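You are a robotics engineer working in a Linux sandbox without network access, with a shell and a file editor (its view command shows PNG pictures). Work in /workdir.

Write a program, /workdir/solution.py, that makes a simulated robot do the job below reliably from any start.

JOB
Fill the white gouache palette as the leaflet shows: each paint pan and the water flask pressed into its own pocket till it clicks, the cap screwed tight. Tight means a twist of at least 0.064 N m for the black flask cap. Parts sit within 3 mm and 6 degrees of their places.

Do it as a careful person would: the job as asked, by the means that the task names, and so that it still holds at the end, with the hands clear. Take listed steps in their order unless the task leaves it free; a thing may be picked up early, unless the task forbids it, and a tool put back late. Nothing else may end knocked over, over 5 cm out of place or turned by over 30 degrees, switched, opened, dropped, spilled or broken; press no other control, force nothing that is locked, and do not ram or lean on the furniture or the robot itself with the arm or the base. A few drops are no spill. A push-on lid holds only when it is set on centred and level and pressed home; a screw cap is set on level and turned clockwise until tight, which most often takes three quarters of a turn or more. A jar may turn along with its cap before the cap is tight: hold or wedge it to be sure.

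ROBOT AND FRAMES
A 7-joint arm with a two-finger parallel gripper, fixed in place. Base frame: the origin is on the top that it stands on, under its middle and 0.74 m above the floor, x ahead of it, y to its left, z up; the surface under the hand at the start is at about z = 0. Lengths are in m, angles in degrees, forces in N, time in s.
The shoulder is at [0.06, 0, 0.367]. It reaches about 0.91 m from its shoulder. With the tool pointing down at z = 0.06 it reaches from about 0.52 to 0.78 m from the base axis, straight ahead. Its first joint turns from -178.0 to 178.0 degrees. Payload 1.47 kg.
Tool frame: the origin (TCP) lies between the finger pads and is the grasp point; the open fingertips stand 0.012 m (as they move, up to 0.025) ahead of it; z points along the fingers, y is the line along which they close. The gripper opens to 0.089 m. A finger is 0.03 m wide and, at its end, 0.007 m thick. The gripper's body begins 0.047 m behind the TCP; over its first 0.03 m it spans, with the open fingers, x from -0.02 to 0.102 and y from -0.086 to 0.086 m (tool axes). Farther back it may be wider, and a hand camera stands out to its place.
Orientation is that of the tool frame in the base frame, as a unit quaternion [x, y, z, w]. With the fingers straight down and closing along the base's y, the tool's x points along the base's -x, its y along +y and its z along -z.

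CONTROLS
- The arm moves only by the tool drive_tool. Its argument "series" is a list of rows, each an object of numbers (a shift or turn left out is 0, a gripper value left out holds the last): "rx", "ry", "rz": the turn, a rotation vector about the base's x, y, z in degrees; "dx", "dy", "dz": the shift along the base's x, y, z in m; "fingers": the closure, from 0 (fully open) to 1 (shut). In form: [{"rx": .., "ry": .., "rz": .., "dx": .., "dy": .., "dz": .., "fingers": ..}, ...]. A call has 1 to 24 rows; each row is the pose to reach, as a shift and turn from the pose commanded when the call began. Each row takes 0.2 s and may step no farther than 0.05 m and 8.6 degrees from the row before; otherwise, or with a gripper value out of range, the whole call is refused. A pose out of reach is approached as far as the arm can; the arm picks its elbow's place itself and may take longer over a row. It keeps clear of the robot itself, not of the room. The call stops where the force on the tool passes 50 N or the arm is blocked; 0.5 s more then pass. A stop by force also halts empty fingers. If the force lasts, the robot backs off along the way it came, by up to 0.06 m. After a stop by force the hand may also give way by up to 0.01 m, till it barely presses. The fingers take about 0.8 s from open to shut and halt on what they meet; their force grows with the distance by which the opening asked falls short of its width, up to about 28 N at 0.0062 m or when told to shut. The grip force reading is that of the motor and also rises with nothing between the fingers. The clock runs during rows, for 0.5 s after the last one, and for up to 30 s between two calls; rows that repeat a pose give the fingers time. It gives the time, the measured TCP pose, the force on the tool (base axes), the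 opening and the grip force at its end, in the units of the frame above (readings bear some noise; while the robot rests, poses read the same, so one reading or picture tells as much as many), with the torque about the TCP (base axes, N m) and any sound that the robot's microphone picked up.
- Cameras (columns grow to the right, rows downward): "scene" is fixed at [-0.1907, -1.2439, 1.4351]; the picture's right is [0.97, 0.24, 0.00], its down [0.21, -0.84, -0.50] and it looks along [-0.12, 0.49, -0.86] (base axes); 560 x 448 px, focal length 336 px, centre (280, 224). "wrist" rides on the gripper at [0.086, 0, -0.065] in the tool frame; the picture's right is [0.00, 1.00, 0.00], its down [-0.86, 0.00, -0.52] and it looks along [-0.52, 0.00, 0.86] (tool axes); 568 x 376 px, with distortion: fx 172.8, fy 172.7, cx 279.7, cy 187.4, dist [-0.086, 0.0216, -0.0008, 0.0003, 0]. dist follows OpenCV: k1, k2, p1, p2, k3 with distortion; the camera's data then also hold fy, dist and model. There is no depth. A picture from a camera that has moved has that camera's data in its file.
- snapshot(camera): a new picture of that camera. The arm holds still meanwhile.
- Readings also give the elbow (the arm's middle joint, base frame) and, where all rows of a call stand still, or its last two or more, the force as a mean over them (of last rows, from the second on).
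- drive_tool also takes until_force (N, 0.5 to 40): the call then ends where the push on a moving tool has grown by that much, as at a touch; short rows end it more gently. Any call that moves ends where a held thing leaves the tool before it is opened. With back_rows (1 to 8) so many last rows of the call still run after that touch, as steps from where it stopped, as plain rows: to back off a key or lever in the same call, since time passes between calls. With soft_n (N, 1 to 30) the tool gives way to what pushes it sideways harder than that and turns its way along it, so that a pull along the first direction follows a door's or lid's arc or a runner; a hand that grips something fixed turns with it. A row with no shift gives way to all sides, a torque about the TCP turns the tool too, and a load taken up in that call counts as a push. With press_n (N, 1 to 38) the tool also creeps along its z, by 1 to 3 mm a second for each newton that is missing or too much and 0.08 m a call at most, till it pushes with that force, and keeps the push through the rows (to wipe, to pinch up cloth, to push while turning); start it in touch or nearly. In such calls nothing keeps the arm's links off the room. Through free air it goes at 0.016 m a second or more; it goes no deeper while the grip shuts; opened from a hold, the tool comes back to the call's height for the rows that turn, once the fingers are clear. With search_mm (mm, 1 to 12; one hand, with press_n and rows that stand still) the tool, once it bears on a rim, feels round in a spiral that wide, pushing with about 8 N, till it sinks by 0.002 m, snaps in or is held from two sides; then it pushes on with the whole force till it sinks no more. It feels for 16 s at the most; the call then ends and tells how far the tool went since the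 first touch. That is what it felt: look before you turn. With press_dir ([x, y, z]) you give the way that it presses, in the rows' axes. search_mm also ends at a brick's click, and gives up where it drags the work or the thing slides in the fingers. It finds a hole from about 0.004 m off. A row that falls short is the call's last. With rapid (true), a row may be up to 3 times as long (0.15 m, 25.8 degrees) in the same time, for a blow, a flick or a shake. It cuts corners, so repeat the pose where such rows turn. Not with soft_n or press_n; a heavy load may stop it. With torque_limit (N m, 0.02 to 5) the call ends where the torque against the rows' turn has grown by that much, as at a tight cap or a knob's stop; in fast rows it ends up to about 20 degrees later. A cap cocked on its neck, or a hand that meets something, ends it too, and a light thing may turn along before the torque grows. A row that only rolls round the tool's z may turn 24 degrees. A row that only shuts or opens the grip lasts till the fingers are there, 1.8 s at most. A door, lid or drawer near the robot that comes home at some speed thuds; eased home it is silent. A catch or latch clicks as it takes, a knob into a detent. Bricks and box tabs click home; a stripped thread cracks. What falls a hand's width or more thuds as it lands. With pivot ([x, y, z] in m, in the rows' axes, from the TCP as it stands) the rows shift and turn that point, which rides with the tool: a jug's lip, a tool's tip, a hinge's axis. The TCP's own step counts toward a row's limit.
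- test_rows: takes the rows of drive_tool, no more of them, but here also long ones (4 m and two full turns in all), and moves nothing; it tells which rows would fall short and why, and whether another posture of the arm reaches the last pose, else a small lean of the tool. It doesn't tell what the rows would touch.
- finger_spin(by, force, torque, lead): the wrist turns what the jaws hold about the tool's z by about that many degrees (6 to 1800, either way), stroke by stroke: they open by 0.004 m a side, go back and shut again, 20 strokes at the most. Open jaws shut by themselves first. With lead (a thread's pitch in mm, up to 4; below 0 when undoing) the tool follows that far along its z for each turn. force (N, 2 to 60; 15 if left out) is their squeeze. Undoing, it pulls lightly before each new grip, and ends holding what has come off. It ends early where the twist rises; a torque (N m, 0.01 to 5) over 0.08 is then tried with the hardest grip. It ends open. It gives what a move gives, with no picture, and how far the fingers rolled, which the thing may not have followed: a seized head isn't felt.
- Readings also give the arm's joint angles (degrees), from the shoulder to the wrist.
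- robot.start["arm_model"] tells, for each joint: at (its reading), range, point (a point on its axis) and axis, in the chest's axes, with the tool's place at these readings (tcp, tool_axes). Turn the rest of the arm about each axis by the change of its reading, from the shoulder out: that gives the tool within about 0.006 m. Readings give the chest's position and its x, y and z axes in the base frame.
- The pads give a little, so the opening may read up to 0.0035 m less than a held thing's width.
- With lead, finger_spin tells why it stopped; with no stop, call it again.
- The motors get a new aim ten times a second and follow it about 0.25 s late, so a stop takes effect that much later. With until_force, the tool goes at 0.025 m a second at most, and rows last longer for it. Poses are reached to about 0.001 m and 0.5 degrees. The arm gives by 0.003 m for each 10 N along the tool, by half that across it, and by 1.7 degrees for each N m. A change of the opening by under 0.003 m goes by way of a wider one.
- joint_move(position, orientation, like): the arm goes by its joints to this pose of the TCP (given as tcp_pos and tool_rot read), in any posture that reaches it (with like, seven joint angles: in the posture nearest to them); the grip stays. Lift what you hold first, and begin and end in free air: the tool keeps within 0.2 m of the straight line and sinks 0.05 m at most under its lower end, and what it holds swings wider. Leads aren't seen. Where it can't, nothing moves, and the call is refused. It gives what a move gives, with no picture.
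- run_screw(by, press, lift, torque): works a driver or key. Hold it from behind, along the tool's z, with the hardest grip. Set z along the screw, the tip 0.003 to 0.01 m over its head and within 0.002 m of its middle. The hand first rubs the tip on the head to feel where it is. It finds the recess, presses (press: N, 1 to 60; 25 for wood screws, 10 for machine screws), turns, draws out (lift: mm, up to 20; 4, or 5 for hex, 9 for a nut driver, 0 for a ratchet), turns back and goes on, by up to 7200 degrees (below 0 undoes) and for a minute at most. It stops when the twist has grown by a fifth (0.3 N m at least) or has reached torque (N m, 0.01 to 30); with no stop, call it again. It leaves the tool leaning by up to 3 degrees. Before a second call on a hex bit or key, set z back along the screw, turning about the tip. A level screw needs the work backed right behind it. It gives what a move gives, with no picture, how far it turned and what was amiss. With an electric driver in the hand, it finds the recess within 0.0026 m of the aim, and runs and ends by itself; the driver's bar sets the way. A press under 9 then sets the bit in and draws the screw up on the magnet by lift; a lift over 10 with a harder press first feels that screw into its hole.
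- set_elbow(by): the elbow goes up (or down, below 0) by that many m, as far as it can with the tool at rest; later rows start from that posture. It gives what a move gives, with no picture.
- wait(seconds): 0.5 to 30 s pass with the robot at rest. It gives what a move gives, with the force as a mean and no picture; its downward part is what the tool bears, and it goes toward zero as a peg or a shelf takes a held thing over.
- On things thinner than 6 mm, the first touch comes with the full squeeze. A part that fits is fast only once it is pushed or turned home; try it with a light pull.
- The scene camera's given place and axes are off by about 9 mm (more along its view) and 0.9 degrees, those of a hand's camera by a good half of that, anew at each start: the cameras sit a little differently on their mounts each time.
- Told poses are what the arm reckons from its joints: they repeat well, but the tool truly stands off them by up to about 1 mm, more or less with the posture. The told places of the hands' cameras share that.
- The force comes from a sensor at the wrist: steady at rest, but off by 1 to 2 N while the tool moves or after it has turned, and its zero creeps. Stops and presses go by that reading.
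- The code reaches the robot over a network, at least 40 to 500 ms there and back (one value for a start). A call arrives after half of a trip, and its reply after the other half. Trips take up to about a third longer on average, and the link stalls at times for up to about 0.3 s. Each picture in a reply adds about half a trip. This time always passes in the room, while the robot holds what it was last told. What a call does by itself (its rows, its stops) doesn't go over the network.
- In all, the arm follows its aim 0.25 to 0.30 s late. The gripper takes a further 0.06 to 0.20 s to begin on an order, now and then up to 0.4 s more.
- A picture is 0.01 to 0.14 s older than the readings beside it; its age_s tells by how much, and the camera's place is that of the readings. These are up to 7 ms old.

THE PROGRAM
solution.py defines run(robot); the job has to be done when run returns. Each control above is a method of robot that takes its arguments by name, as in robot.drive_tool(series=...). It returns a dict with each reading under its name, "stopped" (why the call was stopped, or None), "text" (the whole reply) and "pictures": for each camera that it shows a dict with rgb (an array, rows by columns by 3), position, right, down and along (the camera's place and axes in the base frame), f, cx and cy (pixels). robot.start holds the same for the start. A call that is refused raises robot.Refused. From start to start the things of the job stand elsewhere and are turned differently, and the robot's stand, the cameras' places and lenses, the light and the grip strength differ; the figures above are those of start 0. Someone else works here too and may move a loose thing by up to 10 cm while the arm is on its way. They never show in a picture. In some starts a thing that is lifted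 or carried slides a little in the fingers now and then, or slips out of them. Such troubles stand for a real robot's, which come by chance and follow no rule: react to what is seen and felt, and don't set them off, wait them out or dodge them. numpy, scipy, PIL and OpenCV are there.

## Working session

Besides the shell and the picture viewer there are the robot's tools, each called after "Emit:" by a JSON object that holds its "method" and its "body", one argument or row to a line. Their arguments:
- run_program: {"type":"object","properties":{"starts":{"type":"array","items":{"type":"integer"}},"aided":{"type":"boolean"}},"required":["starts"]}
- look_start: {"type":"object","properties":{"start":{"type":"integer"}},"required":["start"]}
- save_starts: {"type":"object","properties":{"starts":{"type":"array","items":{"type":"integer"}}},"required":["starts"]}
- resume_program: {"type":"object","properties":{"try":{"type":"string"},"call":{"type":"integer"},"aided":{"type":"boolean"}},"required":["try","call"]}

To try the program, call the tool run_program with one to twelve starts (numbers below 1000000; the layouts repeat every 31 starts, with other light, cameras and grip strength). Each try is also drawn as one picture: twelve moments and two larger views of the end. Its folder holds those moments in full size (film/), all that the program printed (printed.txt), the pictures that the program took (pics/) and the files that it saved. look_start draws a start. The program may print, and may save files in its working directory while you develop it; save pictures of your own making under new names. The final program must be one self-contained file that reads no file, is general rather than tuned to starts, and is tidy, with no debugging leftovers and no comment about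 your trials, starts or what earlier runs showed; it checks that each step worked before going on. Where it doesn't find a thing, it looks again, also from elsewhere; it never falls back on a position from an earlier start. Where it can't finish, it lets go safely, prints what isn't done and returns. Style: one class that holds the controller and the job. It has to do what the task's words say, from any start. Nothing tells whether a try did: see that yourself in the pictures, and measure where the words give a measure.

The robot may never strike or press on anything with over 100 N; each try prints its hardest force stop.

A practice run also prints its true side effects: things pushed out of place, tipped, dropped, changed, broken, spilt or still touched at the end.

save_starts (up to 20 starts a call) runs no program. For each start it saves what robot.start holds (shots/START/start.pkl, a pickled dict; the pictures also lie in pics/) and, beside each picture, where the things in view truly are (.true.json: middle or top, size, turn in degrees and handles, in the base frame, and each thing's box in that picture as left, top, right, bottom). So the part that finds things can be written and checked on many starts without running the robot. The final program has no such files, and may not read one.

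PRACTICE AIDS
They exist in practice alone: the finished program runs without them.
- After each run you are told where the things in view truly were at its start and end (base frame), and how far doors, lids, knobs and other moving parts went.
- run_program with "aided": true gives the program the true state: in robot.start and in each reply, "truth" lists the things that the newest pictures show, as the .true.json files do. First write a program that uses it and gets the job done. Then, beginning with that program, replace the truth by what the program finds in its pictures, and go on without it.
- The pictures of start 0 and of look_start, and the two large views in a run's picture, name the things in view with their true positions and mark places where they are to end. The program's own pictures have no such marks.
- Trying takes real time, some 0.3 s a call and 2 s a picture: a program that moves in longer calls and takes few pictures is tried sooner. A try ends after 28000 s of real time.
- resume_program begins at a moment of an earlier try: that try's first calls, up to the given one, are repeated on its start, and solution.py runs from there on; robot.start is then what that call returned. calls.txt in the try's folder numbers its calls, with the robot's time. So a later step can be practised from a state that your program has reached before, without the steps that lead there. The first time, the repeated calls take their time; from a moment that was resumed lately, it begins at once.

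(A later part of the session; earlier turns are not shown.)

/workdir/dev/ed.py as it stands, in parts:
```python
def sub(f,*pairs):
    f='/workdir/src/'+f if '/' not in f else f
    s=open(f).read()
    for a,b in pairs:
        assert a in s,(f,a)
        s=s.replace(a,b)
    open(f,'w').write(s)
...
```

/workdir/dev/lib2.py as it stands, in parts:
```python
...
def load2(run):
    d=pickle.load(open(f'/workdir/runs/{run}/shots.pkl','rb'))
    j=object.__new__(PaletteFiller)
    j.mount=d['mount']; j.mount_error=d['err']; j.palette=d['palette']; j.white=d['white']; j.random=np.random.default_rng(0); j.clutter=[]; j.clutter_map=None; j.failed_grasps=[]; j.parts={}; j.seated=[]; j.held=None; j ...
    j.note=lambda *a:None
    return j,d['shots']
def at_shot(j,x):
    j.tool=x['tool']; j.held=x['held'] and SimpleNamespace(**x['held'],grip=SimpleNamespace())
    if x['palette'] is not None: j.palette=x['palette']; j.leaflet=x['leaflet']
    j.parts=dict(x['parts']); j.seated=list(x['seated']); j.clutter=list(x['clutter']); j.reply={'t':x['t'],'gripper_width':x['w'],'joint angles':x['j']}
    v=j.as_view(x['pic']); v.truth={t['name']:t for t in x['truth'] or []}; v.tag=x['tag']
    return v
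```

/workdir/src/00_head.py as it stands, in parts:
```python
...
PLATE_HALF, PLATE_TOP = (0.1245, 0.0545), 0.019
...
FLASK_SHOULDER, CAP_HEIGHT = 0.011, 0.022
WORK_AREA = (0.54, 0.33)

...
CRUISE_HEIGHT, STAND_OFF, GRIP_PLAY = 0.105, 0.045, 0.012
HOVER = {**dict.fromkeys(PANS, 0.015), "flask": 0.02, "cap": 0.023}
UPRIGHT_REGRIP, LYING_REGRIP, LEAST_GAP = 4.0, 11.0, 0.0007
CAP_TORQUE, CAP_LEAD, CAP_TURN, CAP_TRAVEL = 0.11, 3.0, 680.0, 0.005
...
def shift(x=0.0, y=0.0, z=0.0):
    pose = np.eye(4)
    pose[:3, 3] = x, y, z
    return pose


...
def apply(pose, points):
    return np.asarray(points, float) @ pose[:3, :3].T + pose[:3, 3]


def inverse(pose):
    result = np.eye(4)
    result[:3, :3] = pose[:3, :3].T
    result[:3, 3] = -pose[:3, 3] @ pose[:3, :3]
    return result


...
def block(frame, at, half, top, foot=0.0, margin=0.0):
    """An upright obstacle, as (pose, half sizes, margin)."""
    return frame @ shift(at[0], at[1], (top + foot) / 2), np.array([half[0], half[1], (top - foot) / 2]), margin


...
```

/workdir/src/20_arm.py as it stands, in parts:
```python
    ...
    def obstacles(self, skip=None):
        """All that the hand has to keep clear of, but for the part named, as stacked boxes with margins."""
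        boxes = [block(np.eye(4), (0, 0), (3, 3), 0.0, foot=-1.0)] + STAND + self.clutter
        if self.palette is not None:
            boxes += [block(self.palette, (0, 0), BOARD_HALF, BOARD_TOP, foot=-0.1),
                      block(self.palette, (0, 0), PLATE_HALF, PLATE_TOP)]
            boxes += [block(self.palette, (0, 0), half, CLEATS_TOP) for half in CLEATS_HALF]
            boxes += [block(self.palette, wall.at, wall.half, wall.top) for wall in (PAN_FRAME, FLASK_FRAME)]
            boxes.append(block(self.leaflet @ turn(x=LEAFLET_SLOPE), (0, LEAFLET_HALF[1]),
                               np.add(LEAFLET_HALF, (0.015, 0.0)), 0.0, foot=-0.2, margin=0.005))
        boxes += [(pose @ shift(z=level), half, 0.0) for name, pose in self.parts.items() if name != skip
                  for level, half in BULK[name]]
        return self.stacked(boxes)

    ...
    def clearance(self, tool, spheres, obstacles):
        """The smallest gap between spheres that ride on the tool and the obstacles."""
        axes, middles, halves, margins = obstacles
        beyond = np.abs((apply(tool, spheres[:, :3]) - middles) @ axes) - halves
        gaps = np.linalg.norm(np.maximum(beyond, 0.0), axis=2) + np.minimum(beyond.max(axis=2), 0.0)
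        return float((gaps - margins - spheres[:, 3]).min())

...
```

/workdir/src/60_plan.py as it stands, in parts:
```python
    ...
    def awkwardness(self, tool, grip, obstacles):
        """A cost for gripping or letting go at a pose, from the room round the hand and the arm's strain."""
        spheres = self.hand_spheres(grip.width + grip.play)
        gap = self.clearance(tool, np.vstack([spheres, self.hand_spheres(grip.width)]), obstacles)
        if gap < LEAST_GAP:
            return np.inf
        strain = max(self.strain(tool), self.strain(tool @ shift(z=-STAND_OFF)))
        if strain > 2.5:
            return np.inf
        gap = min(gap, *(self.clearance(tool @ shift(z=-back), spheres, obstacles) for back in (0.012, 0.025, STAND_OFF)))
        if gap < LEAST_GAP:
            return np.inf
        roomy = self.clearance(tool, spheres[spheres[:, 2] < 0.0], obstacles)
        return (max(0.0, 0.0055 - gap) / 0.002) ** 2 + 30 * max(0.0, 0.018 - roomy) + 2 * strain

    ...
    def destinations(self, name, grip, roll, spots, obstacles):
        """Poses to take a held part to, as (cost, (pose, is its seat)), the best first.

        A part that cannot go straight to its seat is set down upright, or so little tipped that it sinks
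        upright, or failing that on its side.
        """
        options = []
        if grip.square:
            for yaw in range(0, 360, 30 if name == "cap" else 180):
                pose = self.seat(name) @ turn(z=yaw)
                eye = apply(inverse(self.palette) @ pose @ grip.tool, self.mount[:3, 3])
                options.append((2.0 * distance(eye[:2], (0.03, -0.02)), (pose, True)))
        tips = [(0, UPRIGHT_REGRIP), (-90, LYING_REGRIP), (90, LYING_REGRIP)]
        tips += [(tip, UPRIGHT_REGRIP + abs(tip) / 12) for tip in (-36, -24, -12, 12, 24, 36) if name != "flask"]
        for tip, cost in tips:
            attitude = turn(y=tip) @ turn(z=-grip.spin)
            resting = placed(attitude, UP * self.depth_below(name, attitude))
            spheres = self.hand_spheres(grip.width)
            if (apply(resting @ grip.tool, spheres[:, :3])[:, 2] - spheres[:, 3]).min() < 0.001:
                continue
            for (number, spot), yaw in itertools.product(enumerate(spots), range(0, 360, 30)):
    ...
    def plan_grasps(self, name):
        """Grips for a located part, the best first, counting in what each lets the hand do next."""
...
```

```bash
cd /workdir; cat src/70_job.py src/90_run.py dev/tail.py dev/lib2.py dev/t_cap.py
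```

```text
    # ------------------------------------------------------------------ handling

    def settle(self, goal):
        """Go to a pose near by, and correct what the arm falls short of it."""
        self.require(self.slide(goal), f"the hand was stopped ({self.reply['stopped']})")
        if distance(goal[:3, 3], self.tool[:3, 3]) > 0.0004:
            self.slide(goal)

    def pick_up(self, name):
        """Grip a located part and lift it."""
        def approaches():
            tried = []
            for cost, grip in self.plan_grasps(name):
                tool = self.parts[name] @ grip.tool
                if all(np.linalg.norm(rotation_between(tool, other)) > 3.0 for other in tried):
                    tried.append(tool)
                    grip.cost = cost
                    yield tool @ shift(z=-STAND_OFF), [tool], grip

        grip = self.travel(approaches())
        self.note("  grip", round(grip.cost, 2), "spin", grip.spin, "kind", np.round(grip.kind, 4).tolist(), "square", grip.square)
        self.set_opening(grip.width + grip.play)
        pose = self.fit_near(name, [self.shoot()], self.parts[name])
        self.require(pose is not None and distance(pose[:3, 3], self.parts[name][:3, 3]) < 0.003, "it is no longer there")
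        self.note("  shift", ((pose - self.parts[name])[:3, 3] * 1000).round(1))
        self.parts[name] = pose = placed(self.parts[name], (pose[:3, 3] + self.parts[name][:3, 3]) / 2)
        grasp = pose @ grip.tool
        self.failed_grasps.append(grasp)
        self.slide(grasp, 0.005, until_force=6.0)
        self.require(distance(grasp[:3, 3], self.tool[:3, 3]) < 0.003, "the fingers met something on their way down")
        self.set_opening(0.0)
        self.require(-0.004 < self.reply["gripper_width"] - grip.width < grip.play - 0.008, "the grip missed it")
        self.failed_grasps.pop()
        in_hand = inverse(grip.tool)
        in_hand[[0, 2], 3] = (inverse(self.tool) @ pose)[[0, 2], 3]
        self.held = SimpleNamespace(name=name, in_hand=in_hand, grip=grip)
        del self.parts[name]
        if name == "cap" and grip.square and self.is_seated(name, pose, 0.008):
            self.unscrew(CAP_TURN)
        self.slide(self.tool @ shift(z=-0.022))
        self.check_hold()

    def check_hold(self):
        self.require(self.reply["gripper_width"] > self.held.grip.width - 0.005, "it slipped out of the fingers")

    def check_slide(self, view):
        """See how far the held part has slid down or swung round between the fingers, and allow for it."""
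        name, expected = self.held.name, self.tool @ self.held.in_hand
        _, across, along = self.tool[:3, :3].T
        close_ups = [self.close_up(name, view, expected[:3, 3])]
        freedom = np.array([[*along, 0, 0, 0], [0, 0, 0, *across]])

        def best_of(swings, freedom):
            starts = np.array([placed(turn(*across * swing) @ expected, expected[:3, 3] + along * slip)
                               for slip, swing in itertools.product(np.arange(-0.004, 0.012, 0.001), swings)])
            starts = starts[np.argsort(-self.agreement(name, close_ups, starts, 0.0008))]
            return self.climb(name, close_ups, starts, FINE_FIT, freedom)

        slid, swung = best_of([0], freedom[:1]), best_of(range(-40, 41, 5), freedom)
        scores = self.agreement(name, close_ups, np.array([slid, swung]), 0)
        has_swung = scores[1] > 1.3 * scores[0] and abs(rotation_between(expected, swung) @ across) > 6.0
        pose = swung if has_swung else slid
        self.note("  in hand", ((pose - expected)[:3, 3] @ along * 1000).round(1), (rotation_between(expected, swung) @ across).round(1), (scores[1] / scores[0]).round(2), self.quality(name, close_ups, pose).round(2))
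        if self.quality(name, close_ups, pose)[0] > 0.35:
            self.held.in_hand = inverse(self.tool) @ pose
            self.held.grip.tool = inverse(self.held.in_hand)
            self.require(not has_swung, "it swung round in the fingers")

    def carry(self, to_seat=True):
        """Take the held part to just above its seat or a free spot. Returns that pose, and whether it is the seat."""
        name, grip, obstacles = self.held.name, self.held.grip, self.obstacles()

        def approaches():
            for cost, (pose, is_seat) in self.destinations(name, grip, self.reply["joint angles"][6],
                                                           self.free_spots(name, obstacles), obstacles):
                if to_seat or not is_seat:
                    tool = pose @ inverse(self.held.in_hand)
                    yield shift(z=HOVER[name] if is_seat else 0.015) @ tool, [tool], (pose, is_seat)

        destination = self.travel(approaches())
        self.note("  to", "seat" if destination[1] else "spot", (apply(inverse(self.palette), destination[0][:3, 3]) * 1000).round(), round(angle_between(destination[0][:3, 2], UP)))
        self.check_hold()
        return destination

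    def let_go(self, pose):
        """Open the fingers a little and draw back, leaving the part at about that pose."""
        self.parts[self.held.name] = pose
        self.set_opening(max(self.reply["gripper_width"], self.held.grip.width) + GRIP_PLAY - 0.003)
        self.held = None
        self.slide(self.tool @ shift(z=-STAND_OFF - 0.005))

    def set_down(self, pose):
        """Lower the held part until it rests, and let go."""
        self.slide(shift(z=-0.004) @ pose @ inverse(self.held.in_hand), 0.003, until_force=4.0)
        self.note("  set down", (self.tool @ self.held.in_hand - pose)[:3, 3].round(4), self.reply["force"])
        self.let_go(pose)

    def line_up(self, pose):
        """Above the seat, look at both the palette and the held part, and bring the two in line.

        Returns the pose that the tool will have with the part at its seat.
        """
        view, on_palette = self.shoot(), inverse(self.palette) @ pose
        if not self.fit_palette([view], [self.palette], False):
            self.take_in_scene()
            raise RuntimeError("the palette was not where it had been")
        self.check_slide(view)
        goal = self.palette @ on_palette @ inverse(self.held.in_hand)
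        self.settle(shift(z=HOVER[self.held.name] - 0.006) @ goal)
        self.note("  lined up", ((self.tool - goal)[:3, 3] * 1000).round(1), rotation_between(self.tool, goal).round(1))
        return goal

    def lower(self, goal, force):
        """Lower the held part to its seat with a force; where it lands on a rim, feel round for the way in."""
        def is_down():
            self.check_hold()
            return self.tool[2, 3] - goal[2, 3] < 0.0025 or "snap" in self.sounds[heard:]

        heard = len(self.sounds)
        for push in (force, force + 3.0):
            self.slide(shift(z=-0.005) @ goal, 0.001, until_force=push)
            self.note("  lowered", ((self.tool - goal)[:3, 3] * 1000).round(1), self.reply["force"])
            if is_down():
                return
        self.command("drive_tool", series=[{}] * 4, press_n=2 * force, search_mm=3.5)
        self.note("  searched", ((self.tool - goal)[:3, 3] * 1000).round(1), self.reply["force"], self.reply["stopped"])
        self.require(is_down() or self.tool[2, 3] - goal[2, 3] < 0.0035, "it does not go in")

    def press_in(self, goal):
        """Push the held part into its pocket, and see that it sits there."""
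        name = self.held.name
        self.lower(goal, 7.0)
        self.let_go(self.tool @ self.held.in_hand)
        self.require(self.shows_seated(name, [self.shoot()]), "it does not show in its pocket")

    def press_again(self, name):
        """Press a seated pan down with the shut fingertips, or the flask by its sides, clear of its cap."""
        width, level = (2 * HALF[name][0], GRIP_LEVEL[name]) if name == "flask" else (0.0, HALF[name][2])
        tools = [self.seat(name) @ turn(z=yaw) @ shift(z=level + fingertip_reach(width)) @ turn(y=180.0)
                 for yaw in range(90, 450, 180 if width else 90)]
        tools.sort(key=lambda tool: self.strain(tool) + abs(self.posture(tool).roll - self.reply["joint angles"][6]) / 300)
        tool = self.travel((tool @ shift(z=-STAND_OFF), [tool], tool) for tool in tools)
        self.set_opening(width + GRIP_PLAY if width else 0.003)
        self.settle(tool @ shift(z=0.0 if width else -0.008))
        if width:
            self.set_opening(0.0)
        self.slide(tool @ shift(z=0.006), 0.001, until_force=7.0)
        if width:
            self.set_opening(width + GRIP_PLAY)
        self.slide(tool @ shift(z=-STAND_OFF - 0.005))

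    def secure(self):
        """Press seated parts home, the latest first, until as many catches have clicked and held as there are parts."""
        def missing():
            return len(clipped) - self.sounds.count("snap") + self.sounds.count("pop")

        clipped = [name for name in reversed(self.seated) if name != "cap"]
        for name in clipped:
            for attempt in range(4):
                heard = len(self.sounds)
                if missing() > 0:
                    self.note("  pressing again", name)
                    self.press_again(name)
                if len(self.sounds) == heard and attempt > 0:
                    break
        self.require(missing() <= 0, "a part does not click home")

    def is_seated(self, name, pose, tolerance=0.0025):
        """Whether a pose is that of a part in its place."""
        seat = self.seat(name)
        askew = 0.0 if name == "cap" else abs(pose[:3, 0] @ seat[:3, 1])
        return distance(pose[:3, 3], seat[:3, 3]) < tolerance and angle_between(pose[:3, 2], UP) < 6.0 and askew < 0.1

    def shows_seated(self, name, views):
        pose = self.fit_near(name, views, self.seat(name))
        if pose is not None:
            self.note("  at", name, ((pose - self.seat(name))[:3, 3] * 1000).round(1), rotation_between(self.seat(name), pose).round(1))
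        return pose is not None and self.is_seated(name, pose)

    def screw_on(self, goal):
        """Set the held cap on the flask's neck and turn it clockwise until it is tight. A cocked cap comes off again."""
        self.lower(shift(z=CAP_TRAVEL) @ goal, 4.0)
        rolled, tight = 0.0, False
        for _ in range(4):
            if not tight and rolled < 2 * CAP_TURN:
                reply = self.command("finger_spin", by=CAP_TURN + 100, force=15, torque=CAP_TORQUE, lead=CAP_LEAD)
                rolled, tight = rolled + reply["fingers rolled"], "twist" in (reply["stopped"] or "")
                self.note("  spin", ((self.tool - goal)[:3, 3] * 1000).round(1), reply["fingers rolled"], reply["stopped"])
        if not tight or rolled < 0.6 * CAP_TURN:
            self.unscrew(min(rolled, CAP_TURN))
            raise RuntimeError("it does not run down the thread")
        self.let_go(self.seat("cap"))
        self.require(self.shows_seated("cap", [self.shoot()]), "it does not show screwed down")

    def unscrew(self, turned):
        """Turn the cap back until it is off its thread, and keep hold of it."""
        self.command("finger_spin", by=-turned - 200, force=30, lead=-CAP_LEAD)
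        self.note("  spin back", self.reply["fingers rolled"], self.reply["stopped"], self.reply["gripper_width"])
        self.set_opening(0.0)

    def recover(self):
        """After a setback, leave nothing in the hand and get it clear."""
        if self.held and self.reply["gripper_width"] > self.held.grip.width - 0.005:
            try:
                self.slide(self.tool @ shift(z=-0.02))
                self.set_down(self.carry(to_seat=False)[0])
            except (RuntimeError, self.robot.Refused):
                self.note("SETBACK in recovery")
                if self.reply["gripper_width"] > self.held.grip.width - 0.005:
                    self.slide(placed(self.tool, [*self.tool[:2, 3], 0.02]), 0.004, until_force=4.0)
        if self.held:
            pose = self.tool @ self.held.in_hand
            self.parts[self.held.name] = placed(pose, [*pose[:2, 3], BOARD_TOP + HALF[self.held.name][2]])
            self.held = None
        if self.reply["grip_force"] > 5.0:
            self.set_opening(max(self.reply["gripper_width"] + 0.01, 0.04))
        self.slide(self.tool @ shift(z=-STAND_OFF))
        self.rise(CRUISE_HEIGHT)

    # ------------------------------------------------------------------ the job

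    def take_in_scene(self):
        """Find the palette, and then the things round it."""
        views = self.find_palette()
        self.parts = {name: self.seat(name) for name in self.seated}
        self.clutter_map = None
        self.balance_white(views)
        views = self.survey(views[1:], (0.0, -0.04), (0.40, 0.21), 10) + views[:1]
        self.find_leaflet(views)
        self.find_clutter(views)
        for name in STEPS:
            if name not in self.seated and not self.held:
                self.identify(name, views)

    def bring_home(self, name, may_stay):
        """Take a part to its seat, by way of a free spot if it has to be gripped anew."""
        for _ in range(6):
            self.note(name)
            self.locate(name)
            if may_stay and name != "cap" and self.is_seated(name, self.parts[name]):
                return
            self.pick_up(name)
            pose, is_seat = self.carry()
            if is_seat:
                (self.screw_on if name == "cap" else self.press_in)(self.line_up(pose))
                return
            self.set_down(pose)
        raise RuntimeError("it could not be brought into a good grip")

    def install(self, name):
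        """Do one step of the leaflet, and try again after a setback."""
        may_stay = True
        for attempts_left in reversed(range(8)):
            try:
                self.bring_home(name, may_stay)
                self.parts[name], may_stay = self.seat(name), False
                self.seated.append(name)
                self.secure()
                return
            except (RuntimeError, self.robot.Refused) as setback:
                self.note("SETBACK", setback)
                self.seated = [other for other in self.seated if other != name]
                self.require(attempts_left, f"{name}: {setback}")
                self.recover()

    def inspect(self):
        """Look at the filled palette from two sides, and strike off the parts that do not show in their places.

        The cap hides the flask, and vouches for it.
        """
        views = self.look_twice(apply(self.palette, [0.0, -0.015, 0.03]), 0.16)
        self.fit_palette(views, [self.palette] * 2, False)
        self.seated = [name for name in self.seated if name == "flask"
                       or self.shows_seated(name, self.views_of(name, views, self.seat(name)[:3, 3]) or views)]
        self.note("inspected", len(self.seated))

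    def run(self):
        try:
            self.take_in_scene()
            for name in STEPS:
                self.install(name)
            self.inspect()
            for name in STEPS:
                if name not in self.seated:
                    self.install(name)
            print("The palette is filled and the cap is tight.")
        except (RuntimeError, self.robot.Refused) as trouble:
            print(f"Stopped: {trouble}. Not done: {', '.join(name for name in STEPS if name not in self.seated)}.")
        self.recover()
        self.rise(0.2)


def run(robot):
    PaletteFiller(robot).run()

import pickle,time,traceback
NAMES={n:n+' paint pan' for n in PANS}; NAMES.update(flask='water flask',cap='black flask cap')
class Dev(PaletteFiller):
    def shoot(self):
        import sys
        r=self.robot.snapshot(camera='wrist'); f=sys._getframe(1); tag=f.f_code.co_name
        while tag in('look_at','look_twice'): f=f.f_back; tag=f.f_code.co_name
        self.shots.append(dict(tag=tag,step=STEPS[min(len(self.seated),7)],t=self.reply['t'],pic=r['pictures']['wrist'],tool=self.tool,truth=r.get('truth'),w=self.reply['gripper_width'],j=self.reply['joint angles'],held=self.held and dict(name=self.held.name,in_hand=self.held.in_hand),palette=self.palette,parts=dict(self.parts),seated=list(self.seated),leaflet=self.leaflet,clutter=list(self.clutter)))
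        if r.get('heard'): self.note('SETBACK? heard in snapshot',r['heard'])
        for t in r.get('truth') or []:
            if self.held and t['name']==NAMES[self.held.name]:
                self.note('  TRUE in hand',((apply(inverse(self.tool),t['centre'])-self.held.in_hand[:3,3])*1e3).round(1),t.get('tilt'))
        self.last_view=self.as_view(r['pictures']['wrist'])
        return self.last_view
    def note(self,*words):
        self.log.write(' '.join([f"[{self.reply['t']:.0f}]",*map(str,words)])+'\n'); self.log.flush()
        if any(k in str(words[0]) for k in ('SETBACK','search','pressing','centring','refused','spin','no look','inspected')): print(f"[{self.reply['t']:.0f}]",STEPS[min(len(self.seated),7)],*[str(w)[:90] for w in words])
    drives=[]
    def drive(self,path,**o):
        j0=self.reply['joint angles']; t0=self.tool; ok=PaletteFiller.drive(self,path,**o)
        if len(path)>4 and not o: self.drives.append((j0,t0,path,self.reply['joint angles'],ok))
        return ok
    def command(self,control,**a):
        r=PaletteFiller.command(self,control,**a)
        if r.get('heard'): self.note('  heard',r['heard'])
        if r['stopped'] and 'until_force' not in a: self.note('  stopped',control,r['stopped'])
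        return r
def run(robot):
    j=Dev(robot); j.shots=[]; j.log=open('log.txt','w')
    try: j.run()
    finally:
        print('catches',j.sounds.count('snap')-j.sounds.count('pop'),set(j.sounds),'cpu',round(time.process_time()),'shots',len(j.shots))
        pickle.dump(dict(new=True,shots=j.shots,palette=j.palette,err=j.mount_error,mount=j.mount,white=j.white,arm_model=j.arm_model,drives=j.drives),open('shots.pkl','wb'))
exec(open('/workdir/dev/lib.py').read())
def load2(run):
    d=pickle.load(open(f'/workdir/runs/{run}/shots.pkl','rb'))
    j=object.__new__(PaletteFiller)
    j.mount=d['mount']; j.mount_error=d['err']; j.palette=d['palette']; j.white=d['white']; j.random=np.random.default_rng(0); j.clutter=[]; j.clutter_map=None; j.failed_grasps=[]; j.parts={}; j.seated=[]; j.held=None; j.reply=dict(t=0); j.leaflet=j.palette@shift(y=0.15)
    j.note=lambda *a:None
    return j,d['shots']
def at_shot(j,x):
    j.tool=x['tool']; j.held=x['held'] and SimpleNamespace(**x['held'],grip=SimpleNamespace())
    if x['palette'] is not None: j.palette=x['palette']; j.leaflet=x['leaflet']
    j.parts=dict(x['parts']); j.seated=list(x['seated']); j.clutter=list(x['clutter']); j.reply={'t':x['t'],'gripper_width':x['w'],'joint angles':x['j']}
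    v=j.as_view(x['pic']); v.truth={t['name']:t for t in x['truth'] or []}; v.tag=x['tag']
    return v
exec(open('/workdir/dev/lib2.py').read())
for run,t in (('031_start24',665),('031_start24',923),('024_start16',447),('024_start1',370),('031_start24',966)):
    j,S=load2(run); x=[s for s in S if s['t']<=t+0.6][-1]; v=at_shot(j,x)
    print(run,t,x['tag'])
    for c,g in itertools.islice(j.plan_grasps('cap'),0,3): print('  ',round(c,2),g.spin,np.round(g.kind,4).tolist())
```

Emit:
{"method": "resume_program", "body": {
  "try": "032_start54",
  "call": 95
}}

```text
start 54: the program ran to its end; ended at 147 s after 4 calls; force stops 0; side effects: pans board is still touched; picture: runs/033_start54/film.png
truly, at the start (base frame, m): yellow paint pan middle [0.775, 0.186, 0.011], turned 119.0 degrees; orange paint pan middle [0.199, 0.007, 0.007], turned 84.0 degrees; red paint pan middle [0.588, 0.274, 0.016], turned 144.0 degrees; blue paint pan middle [0.57, 0.346, 0.016], turned 117.0 degrees; green paint pan middle [0.39, -0.19, 0.014], turned 77.0 degrees; brown paint pan middle [0.624, 0.307, 0.016], turned 150.0 degrees; water flask middle [0.326, 0.156, 0.015], turned -98.0 degrees; black flask cap middle [0.317, 0.064, 0.017], turned 170.0 degrees; white gouache palette middle [0.474, 0.078, 0.02], turned -135.0 degrees; gouache work board middle [0.474, 0.078, 0.008], turned -135.0 degrees
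truly, at the end (base frame, m): orange paint pan middle [0.199, 0.007, 0.007], turned 84.0 degrees; red paint pan middle [0.588, 0.274, 0.016], turned 144.0 degrees; blue paint pan middle [0.57, 0.346, 0.016], turned 117.0 degrees; brown paint pan middle [0.624, 0.307, 0.016], turned 150.0 degrees; water flask middle [0.326, 0.156, 0.015], turned -98.0 degrees; black flask cap middle [0.317, 0.064, 0.016], turned 170.0 degrees; white gouache palette middle [0.474, 0.078, 0.019], turned -135.0 degrees; gouache work board middle [0.474, 0.078, 0.007], turned -135.0 degrees; checked neckerchief middle [0.228, -0.396, 0.021], its own corners [[0.182, -0.403, 0.001], [0.192, -0.29, 0.004], [0.253, -0.333, 0.025], [0.257, -0.55, 0.001]], 26% lying open
[[ 0.91  -0.106 -0.4    0.219]
 [-0.097 -0.994  0.043  0.005]
 [-0.402 -0.    -0.916  0.074]
 [ 0.     0.     0.     1.   ]] [24.2, 1.9, -23.7, 169.8, 6.4, 32.2, 0.4] 0.0318
[-0.1  0.1 -4.3] t: 145.5 | tcp_pos: [0.2027, 0.0068, 0.0373] | tool_rot: [0.977, -0.052, -0.205, -0.01] | force: [-0.8, 0.0, 1.7] | wrist_torque: [-0.03, -0.02, 0.0] | gripper_width: 0.0318 | grip_force: 0.2 | joint angles: [21.5, 13.9, -14.4, 170.0, 23.9, 21.5, -11.2] | elbow: [0.1758, 0.0321, 0.6389] | joints allow a turn about the tool's z of: [150.0, -160.0] | chest position: [0.0002, 0.0002, 0.367] | chest axes: [[1.0, 0.0, 0.0], [0.0, 1.0, 0.0], [0.0, 0.0, 1.0]] | stopped in row 10: the force on the tool changed by as much as was asked; the command
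[-0.1 -0.1 -4.3] t: 146.5 | tcp_pos: [0.2028, 0.0069, 0.0373] | tool_rot: [0.977, -0.053, -0.204, -0.01] | force: [-0.2, 0.0, 2.1] | wrist_torque: [-0.03, 0.06, 0.0] | gripper_width: 0.0318 | grip_force: 0.5 | joint angles: [21.6, 13.9, -14.4, 170.0, 23.9, 21.4, -11.2] | elbow: [0.1758, 0.0321, 0.6389] | joints allow a turn about the tool's z of: [150.0, -160.0] | chest position: [0.0002, 0.0002, 0.367] | chest axes: [[1.0, 0.0, 0.0], [0.0, 1.0, 0.0], [0.0, 0.0, 1.0]] | stopped in row 1: the force on the tool changed by as much as was asked; the commanded
0 [[[ 0.   0.  -0.5]]] 0.0087 [ 0.015 -0.023  0.025  0.   ]
10 [[[ 0.475  0.077 -0.046]]] -0.0002 [0.015 0.023 0.025 0.   ]
```

```bash
cd /workdir; grep -n "" runs/032_start44/log.txt | sed -n 1,200p | cut -c1-170 | awk 'NR>14' | head -120
```

```text
15:[66]    fit cap 3 [0.67 1.  ] [320.  -8.  13.] 24
16:[66] yellow
17:[78]    fit yellow 2 [0.58 0.96] [-335.  126.    7.] 0
18:[86]   grip 5.59 spin 90 kind [0.02, -18.0, 0.0, -0.005, -0.0025] square False
19:[88]    near yellow 0.7 0.99
20:[88]   shift [-0.3  0.2  0. ]
21:[96]   stopped drive_tool stopped in row 9: the held thing left the tool; the commanded pose is now the measured one
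22:[96] SETBACK the arm was stopped (stopped in row 9: the held thing left the tool; the commanded pose is now the measured one)
23:[100] yellow
24:[105]    fit yellow 2 [0.26 0.  ] [-108.   68.   23.] 138
25:[105]    fit yellow 1 [0.42 0.  ] [-258.  175.    7.] 180
26:[105]    fit yellow 2 [0.38 0.  ] [-76. -23.  19.] 171
27:[105] searching for yellow
28:[112]    fit yellow 1 [0.61 0.6 ] [-252.  173.    7.] 180
29:[121]    fit yellow 2 [0.71 0.75] [-253.  173.    7.] 180
30:[131]   grip 27.75 spin 180 kind [0.032, 150.0, 0.0, 0.005, -0.005] square False
31:[133]    near yellow 0.69 0.99
32:[133]   shift [1.7 1.7 0. ]
33:[137] SETBACK the grip missed it
34:[142] yellow
35:[150]    fit yellow 2 [0.25 0.02] [-265.  151.   24.] 114
36:[150]    fit yellow 1 [0.62 0.04] [-237.  270.    8.] 176
37:[156]    fit yellow 2 [0.67 0.89] [-237.  270.    7.] 180
38:[156] SETBACK there is no room for the hand
39:[162] yellow
40:[167]    fit yellow 2 [0.63 0.87] [-237.  270.    7.] 180
41:[167] SETBACK there is no room for the hand
42:[174] yellow
43:[179]    fit yellow 2 [0.63 0.89] [-237.  270.    7.] 180
44:[179] SETBACK there is no room for the hand
45:[185] yellow
46:[190]    fit yellow 2 [0.62 0.85] [-237.  270.    7.] 180
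47:[190] SETBACK there is no room for the hand
48:[197] yellow
49:[201]   stopped drive_tool stopped in row 5: the force on the tool passed its limit at 50 N (the readings are from after the stop); the commanded pose is now the measu
50:[201] SETBACK the arm was stopped (stopped in row 5: the force on the tool passed its limit at 50 N (the readings are from after the stop); the commanded pose is now t
51:[203] yellow
52:[205]   stopped drive_tool stopped in row 4: the force on the tool passed its limit at 50 N (the readings are from after the stop); the commanded pose is now the measu
53:[205] SETBACK the arm was stopped (stopped in row 4: the force on the tool passed its limit at 50 N (the readings are from after the stop); the commanded pose is now t
```

View /workdir/runs/032_start44/film.png

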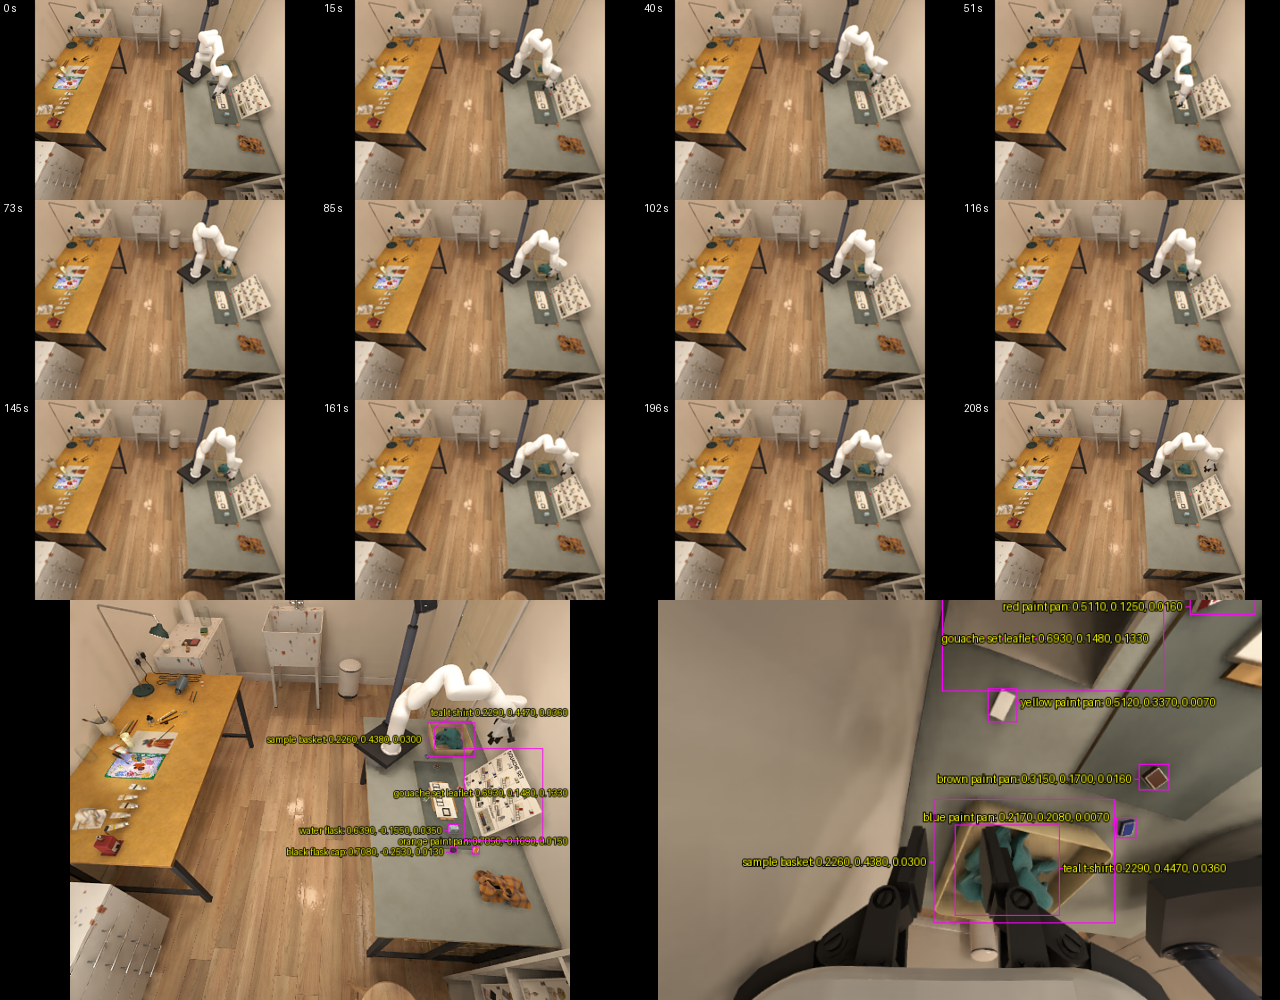

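```bash
cd /workdir; cat > /tmp/e.py <<'EOF'
exec(open('/workdir/dev/ed.py').read())
sub('00_head.py',("WORK_AREA = (0.54, 0.33)","WORK_AREA, WALL_BEHIND = (0.54, 0.33), 0.37"),
 ("UPRIGHT_REGRIP, LYING_REGRIP, LEAST_GAP = 4.0, 11.0, 0.0007","UPRIGHT_REGRIP, LYING_REGRIP, INVERTED_REGRIP, LEAST_GAP = 4.0, 11.0, 24.0, 0.0007"))
sub('20_arm.py',("""                      block(self.palette, (0, 0), PLATE_HALF, PLATE_TOP)]
""","""                      block(self.palette, (0, 0), PLATE_HALF, PLATE_TOP),
                      block(self.palette, (0, WALL_BEHIND + 0.5), (2.0, 0.5), 2.0, margin=0.01)]
"""))
sub('60_plan.py',("""        gap = min(gap, *(self.clearance(tool @ shift(z=-back), spheres, obstacles) for back in (0.012, 0.025, STAND_OFF)))
""","""        on_the_way = np.vstack([spheres - [0, 0, back, 0] for back in (0.003, 0.006, 0.01, 0.015, 0.025, STAND_OFF)])
        gap = min(gap, self.clearance(tool, on_the_way, obstacles))
"""),
("tips = [(0, UPRIGHT_REGRIP), (-90, LYING_REGRIP), (90, LYING_REGRIP)]","tips = [(0, UPRIGHT_REGRIP), (-90, LYING_REGRIP), (90, LYING_REGRIP), (180, INVERTED_REGRIP)]"),
("""        upright, or failing that on its side.
""","""        upright, or failing that on its side. One that lies upside down in a tight place is first moved as it is.
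"""))
EOF
cat dev/ed.py; python /tmp/e.py; sh dev/build.sh
cat > dev/t_cap.py <<'EOF'
exec(open('/workdir/dev/lib2.py').read())
import time
for run,t,n in (('032_start44',156,'yellow'),('032_start44',121,'yellow'),('032_start54',140,'orange')):
    j,S=load2(run); x=[s for s in S if s['t']<=t+12 and n in s['parts']][-1]; v=at_shot(j,x)
    print(run,x['t'],x['tag'],(apply(inverse(j.palette),j.parts[n][:3,3])*1e3).round(), (inverse(j.palette)@j.parts[n])[:3,:3].round(2).tolist(), (inverse(j.palette)@j.leaflet)[:2].round(3).tolist())
    t0=time.time()
    for c,g in itertools.islice(j.plan_grasps(n),0,4): print('  ',round(c,2),g.spin,np.round(g.kind,4).tolist())
    print(time.time()-t0)
EOF
python dev/t_cap.py
```

```text
def sub(f,*pairs):
    f='/workdir/src/'+f if '/' not in f else f
    s=open(f).read()
    for a,b in pairs:
        assert a in s,(f,a)
        s=s.replace(a,b)
    open(f,'w').write(s)
def between(f,a,b,new):
    f='/workdir/src/'+f if '/' not in f else f
    s=open(f).read(); i=s.index(a); k=s.index(b,i) if b else len(s)
    open(f,'w').write(s[:i]+new+s[k:])
032_start44 166.7 look_closely [-237.  270.    7.] [[-0.12, -0.99, 0.0], [-0.99, 0.12, 0.0], [-0.0, -0.0, -1.0]] [[1.0, -0.0, 0.0, 0.03], [-0.0, 1.0, 0.0, 0.168]]
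   29.83 90 [0.02, 174.0, -9.0, 0.0, -0.0025]
   30.32 90 [0.02, 174.0, -9.0, 0.005, -0.0025]
   30.41 90 [0.02, 168.0, -9.0, -0.005, -0.0025]
   30.45 90 [0.02, 168.0, -9.0, 0.0, -0.005]
6.126124382019043
032_start44 132.6 pick_up [-253.  173.    7.] [[0.12, 0.99, 0.0], [0.99, -0.12, 0.0], [0.0, 0.0, -1.0]] [[1.0, -0.0, 0.0, 0.03], [-0.0, 1.0, 0.0, 0.162]]
   24.03 0 [0.032, -126.0, 0.0, 0.005, -0.005]
   25.39 90 [0.02, -174.0, 0.0, 0.0, 0.0]
   25.49 90 [0.02, 174.0, 0.0, 0.0, 0.0]
   25.58 270 [0.02, -174.0, 0.0, 0.0, 0.0]
49.66704750061035
032_start54 142.1 pick_up [ 244. -144.    7.] [[-0.78, 0.63, -0.0], [-0.63, -0.78, -0.0], [-0.0, -0.0, 1.0]] [[1.0, -0.0, 0.0, 0.028], [-0.0, 1.0, 0.0, 0.134]]
   11.86 90 [0.02, -18.0, -9.0, -0.01, -0.0025]
   12.14 90 [0.02, -12.0, -9.0, -0.01, -0.0025]
   12.81 90 [0.02, 0.0, -18.0, 0.0, -0.005]
   12.91 90 [0.02, 0.0, -18.0, 0.005, -0.005]
4.846868991851807
```

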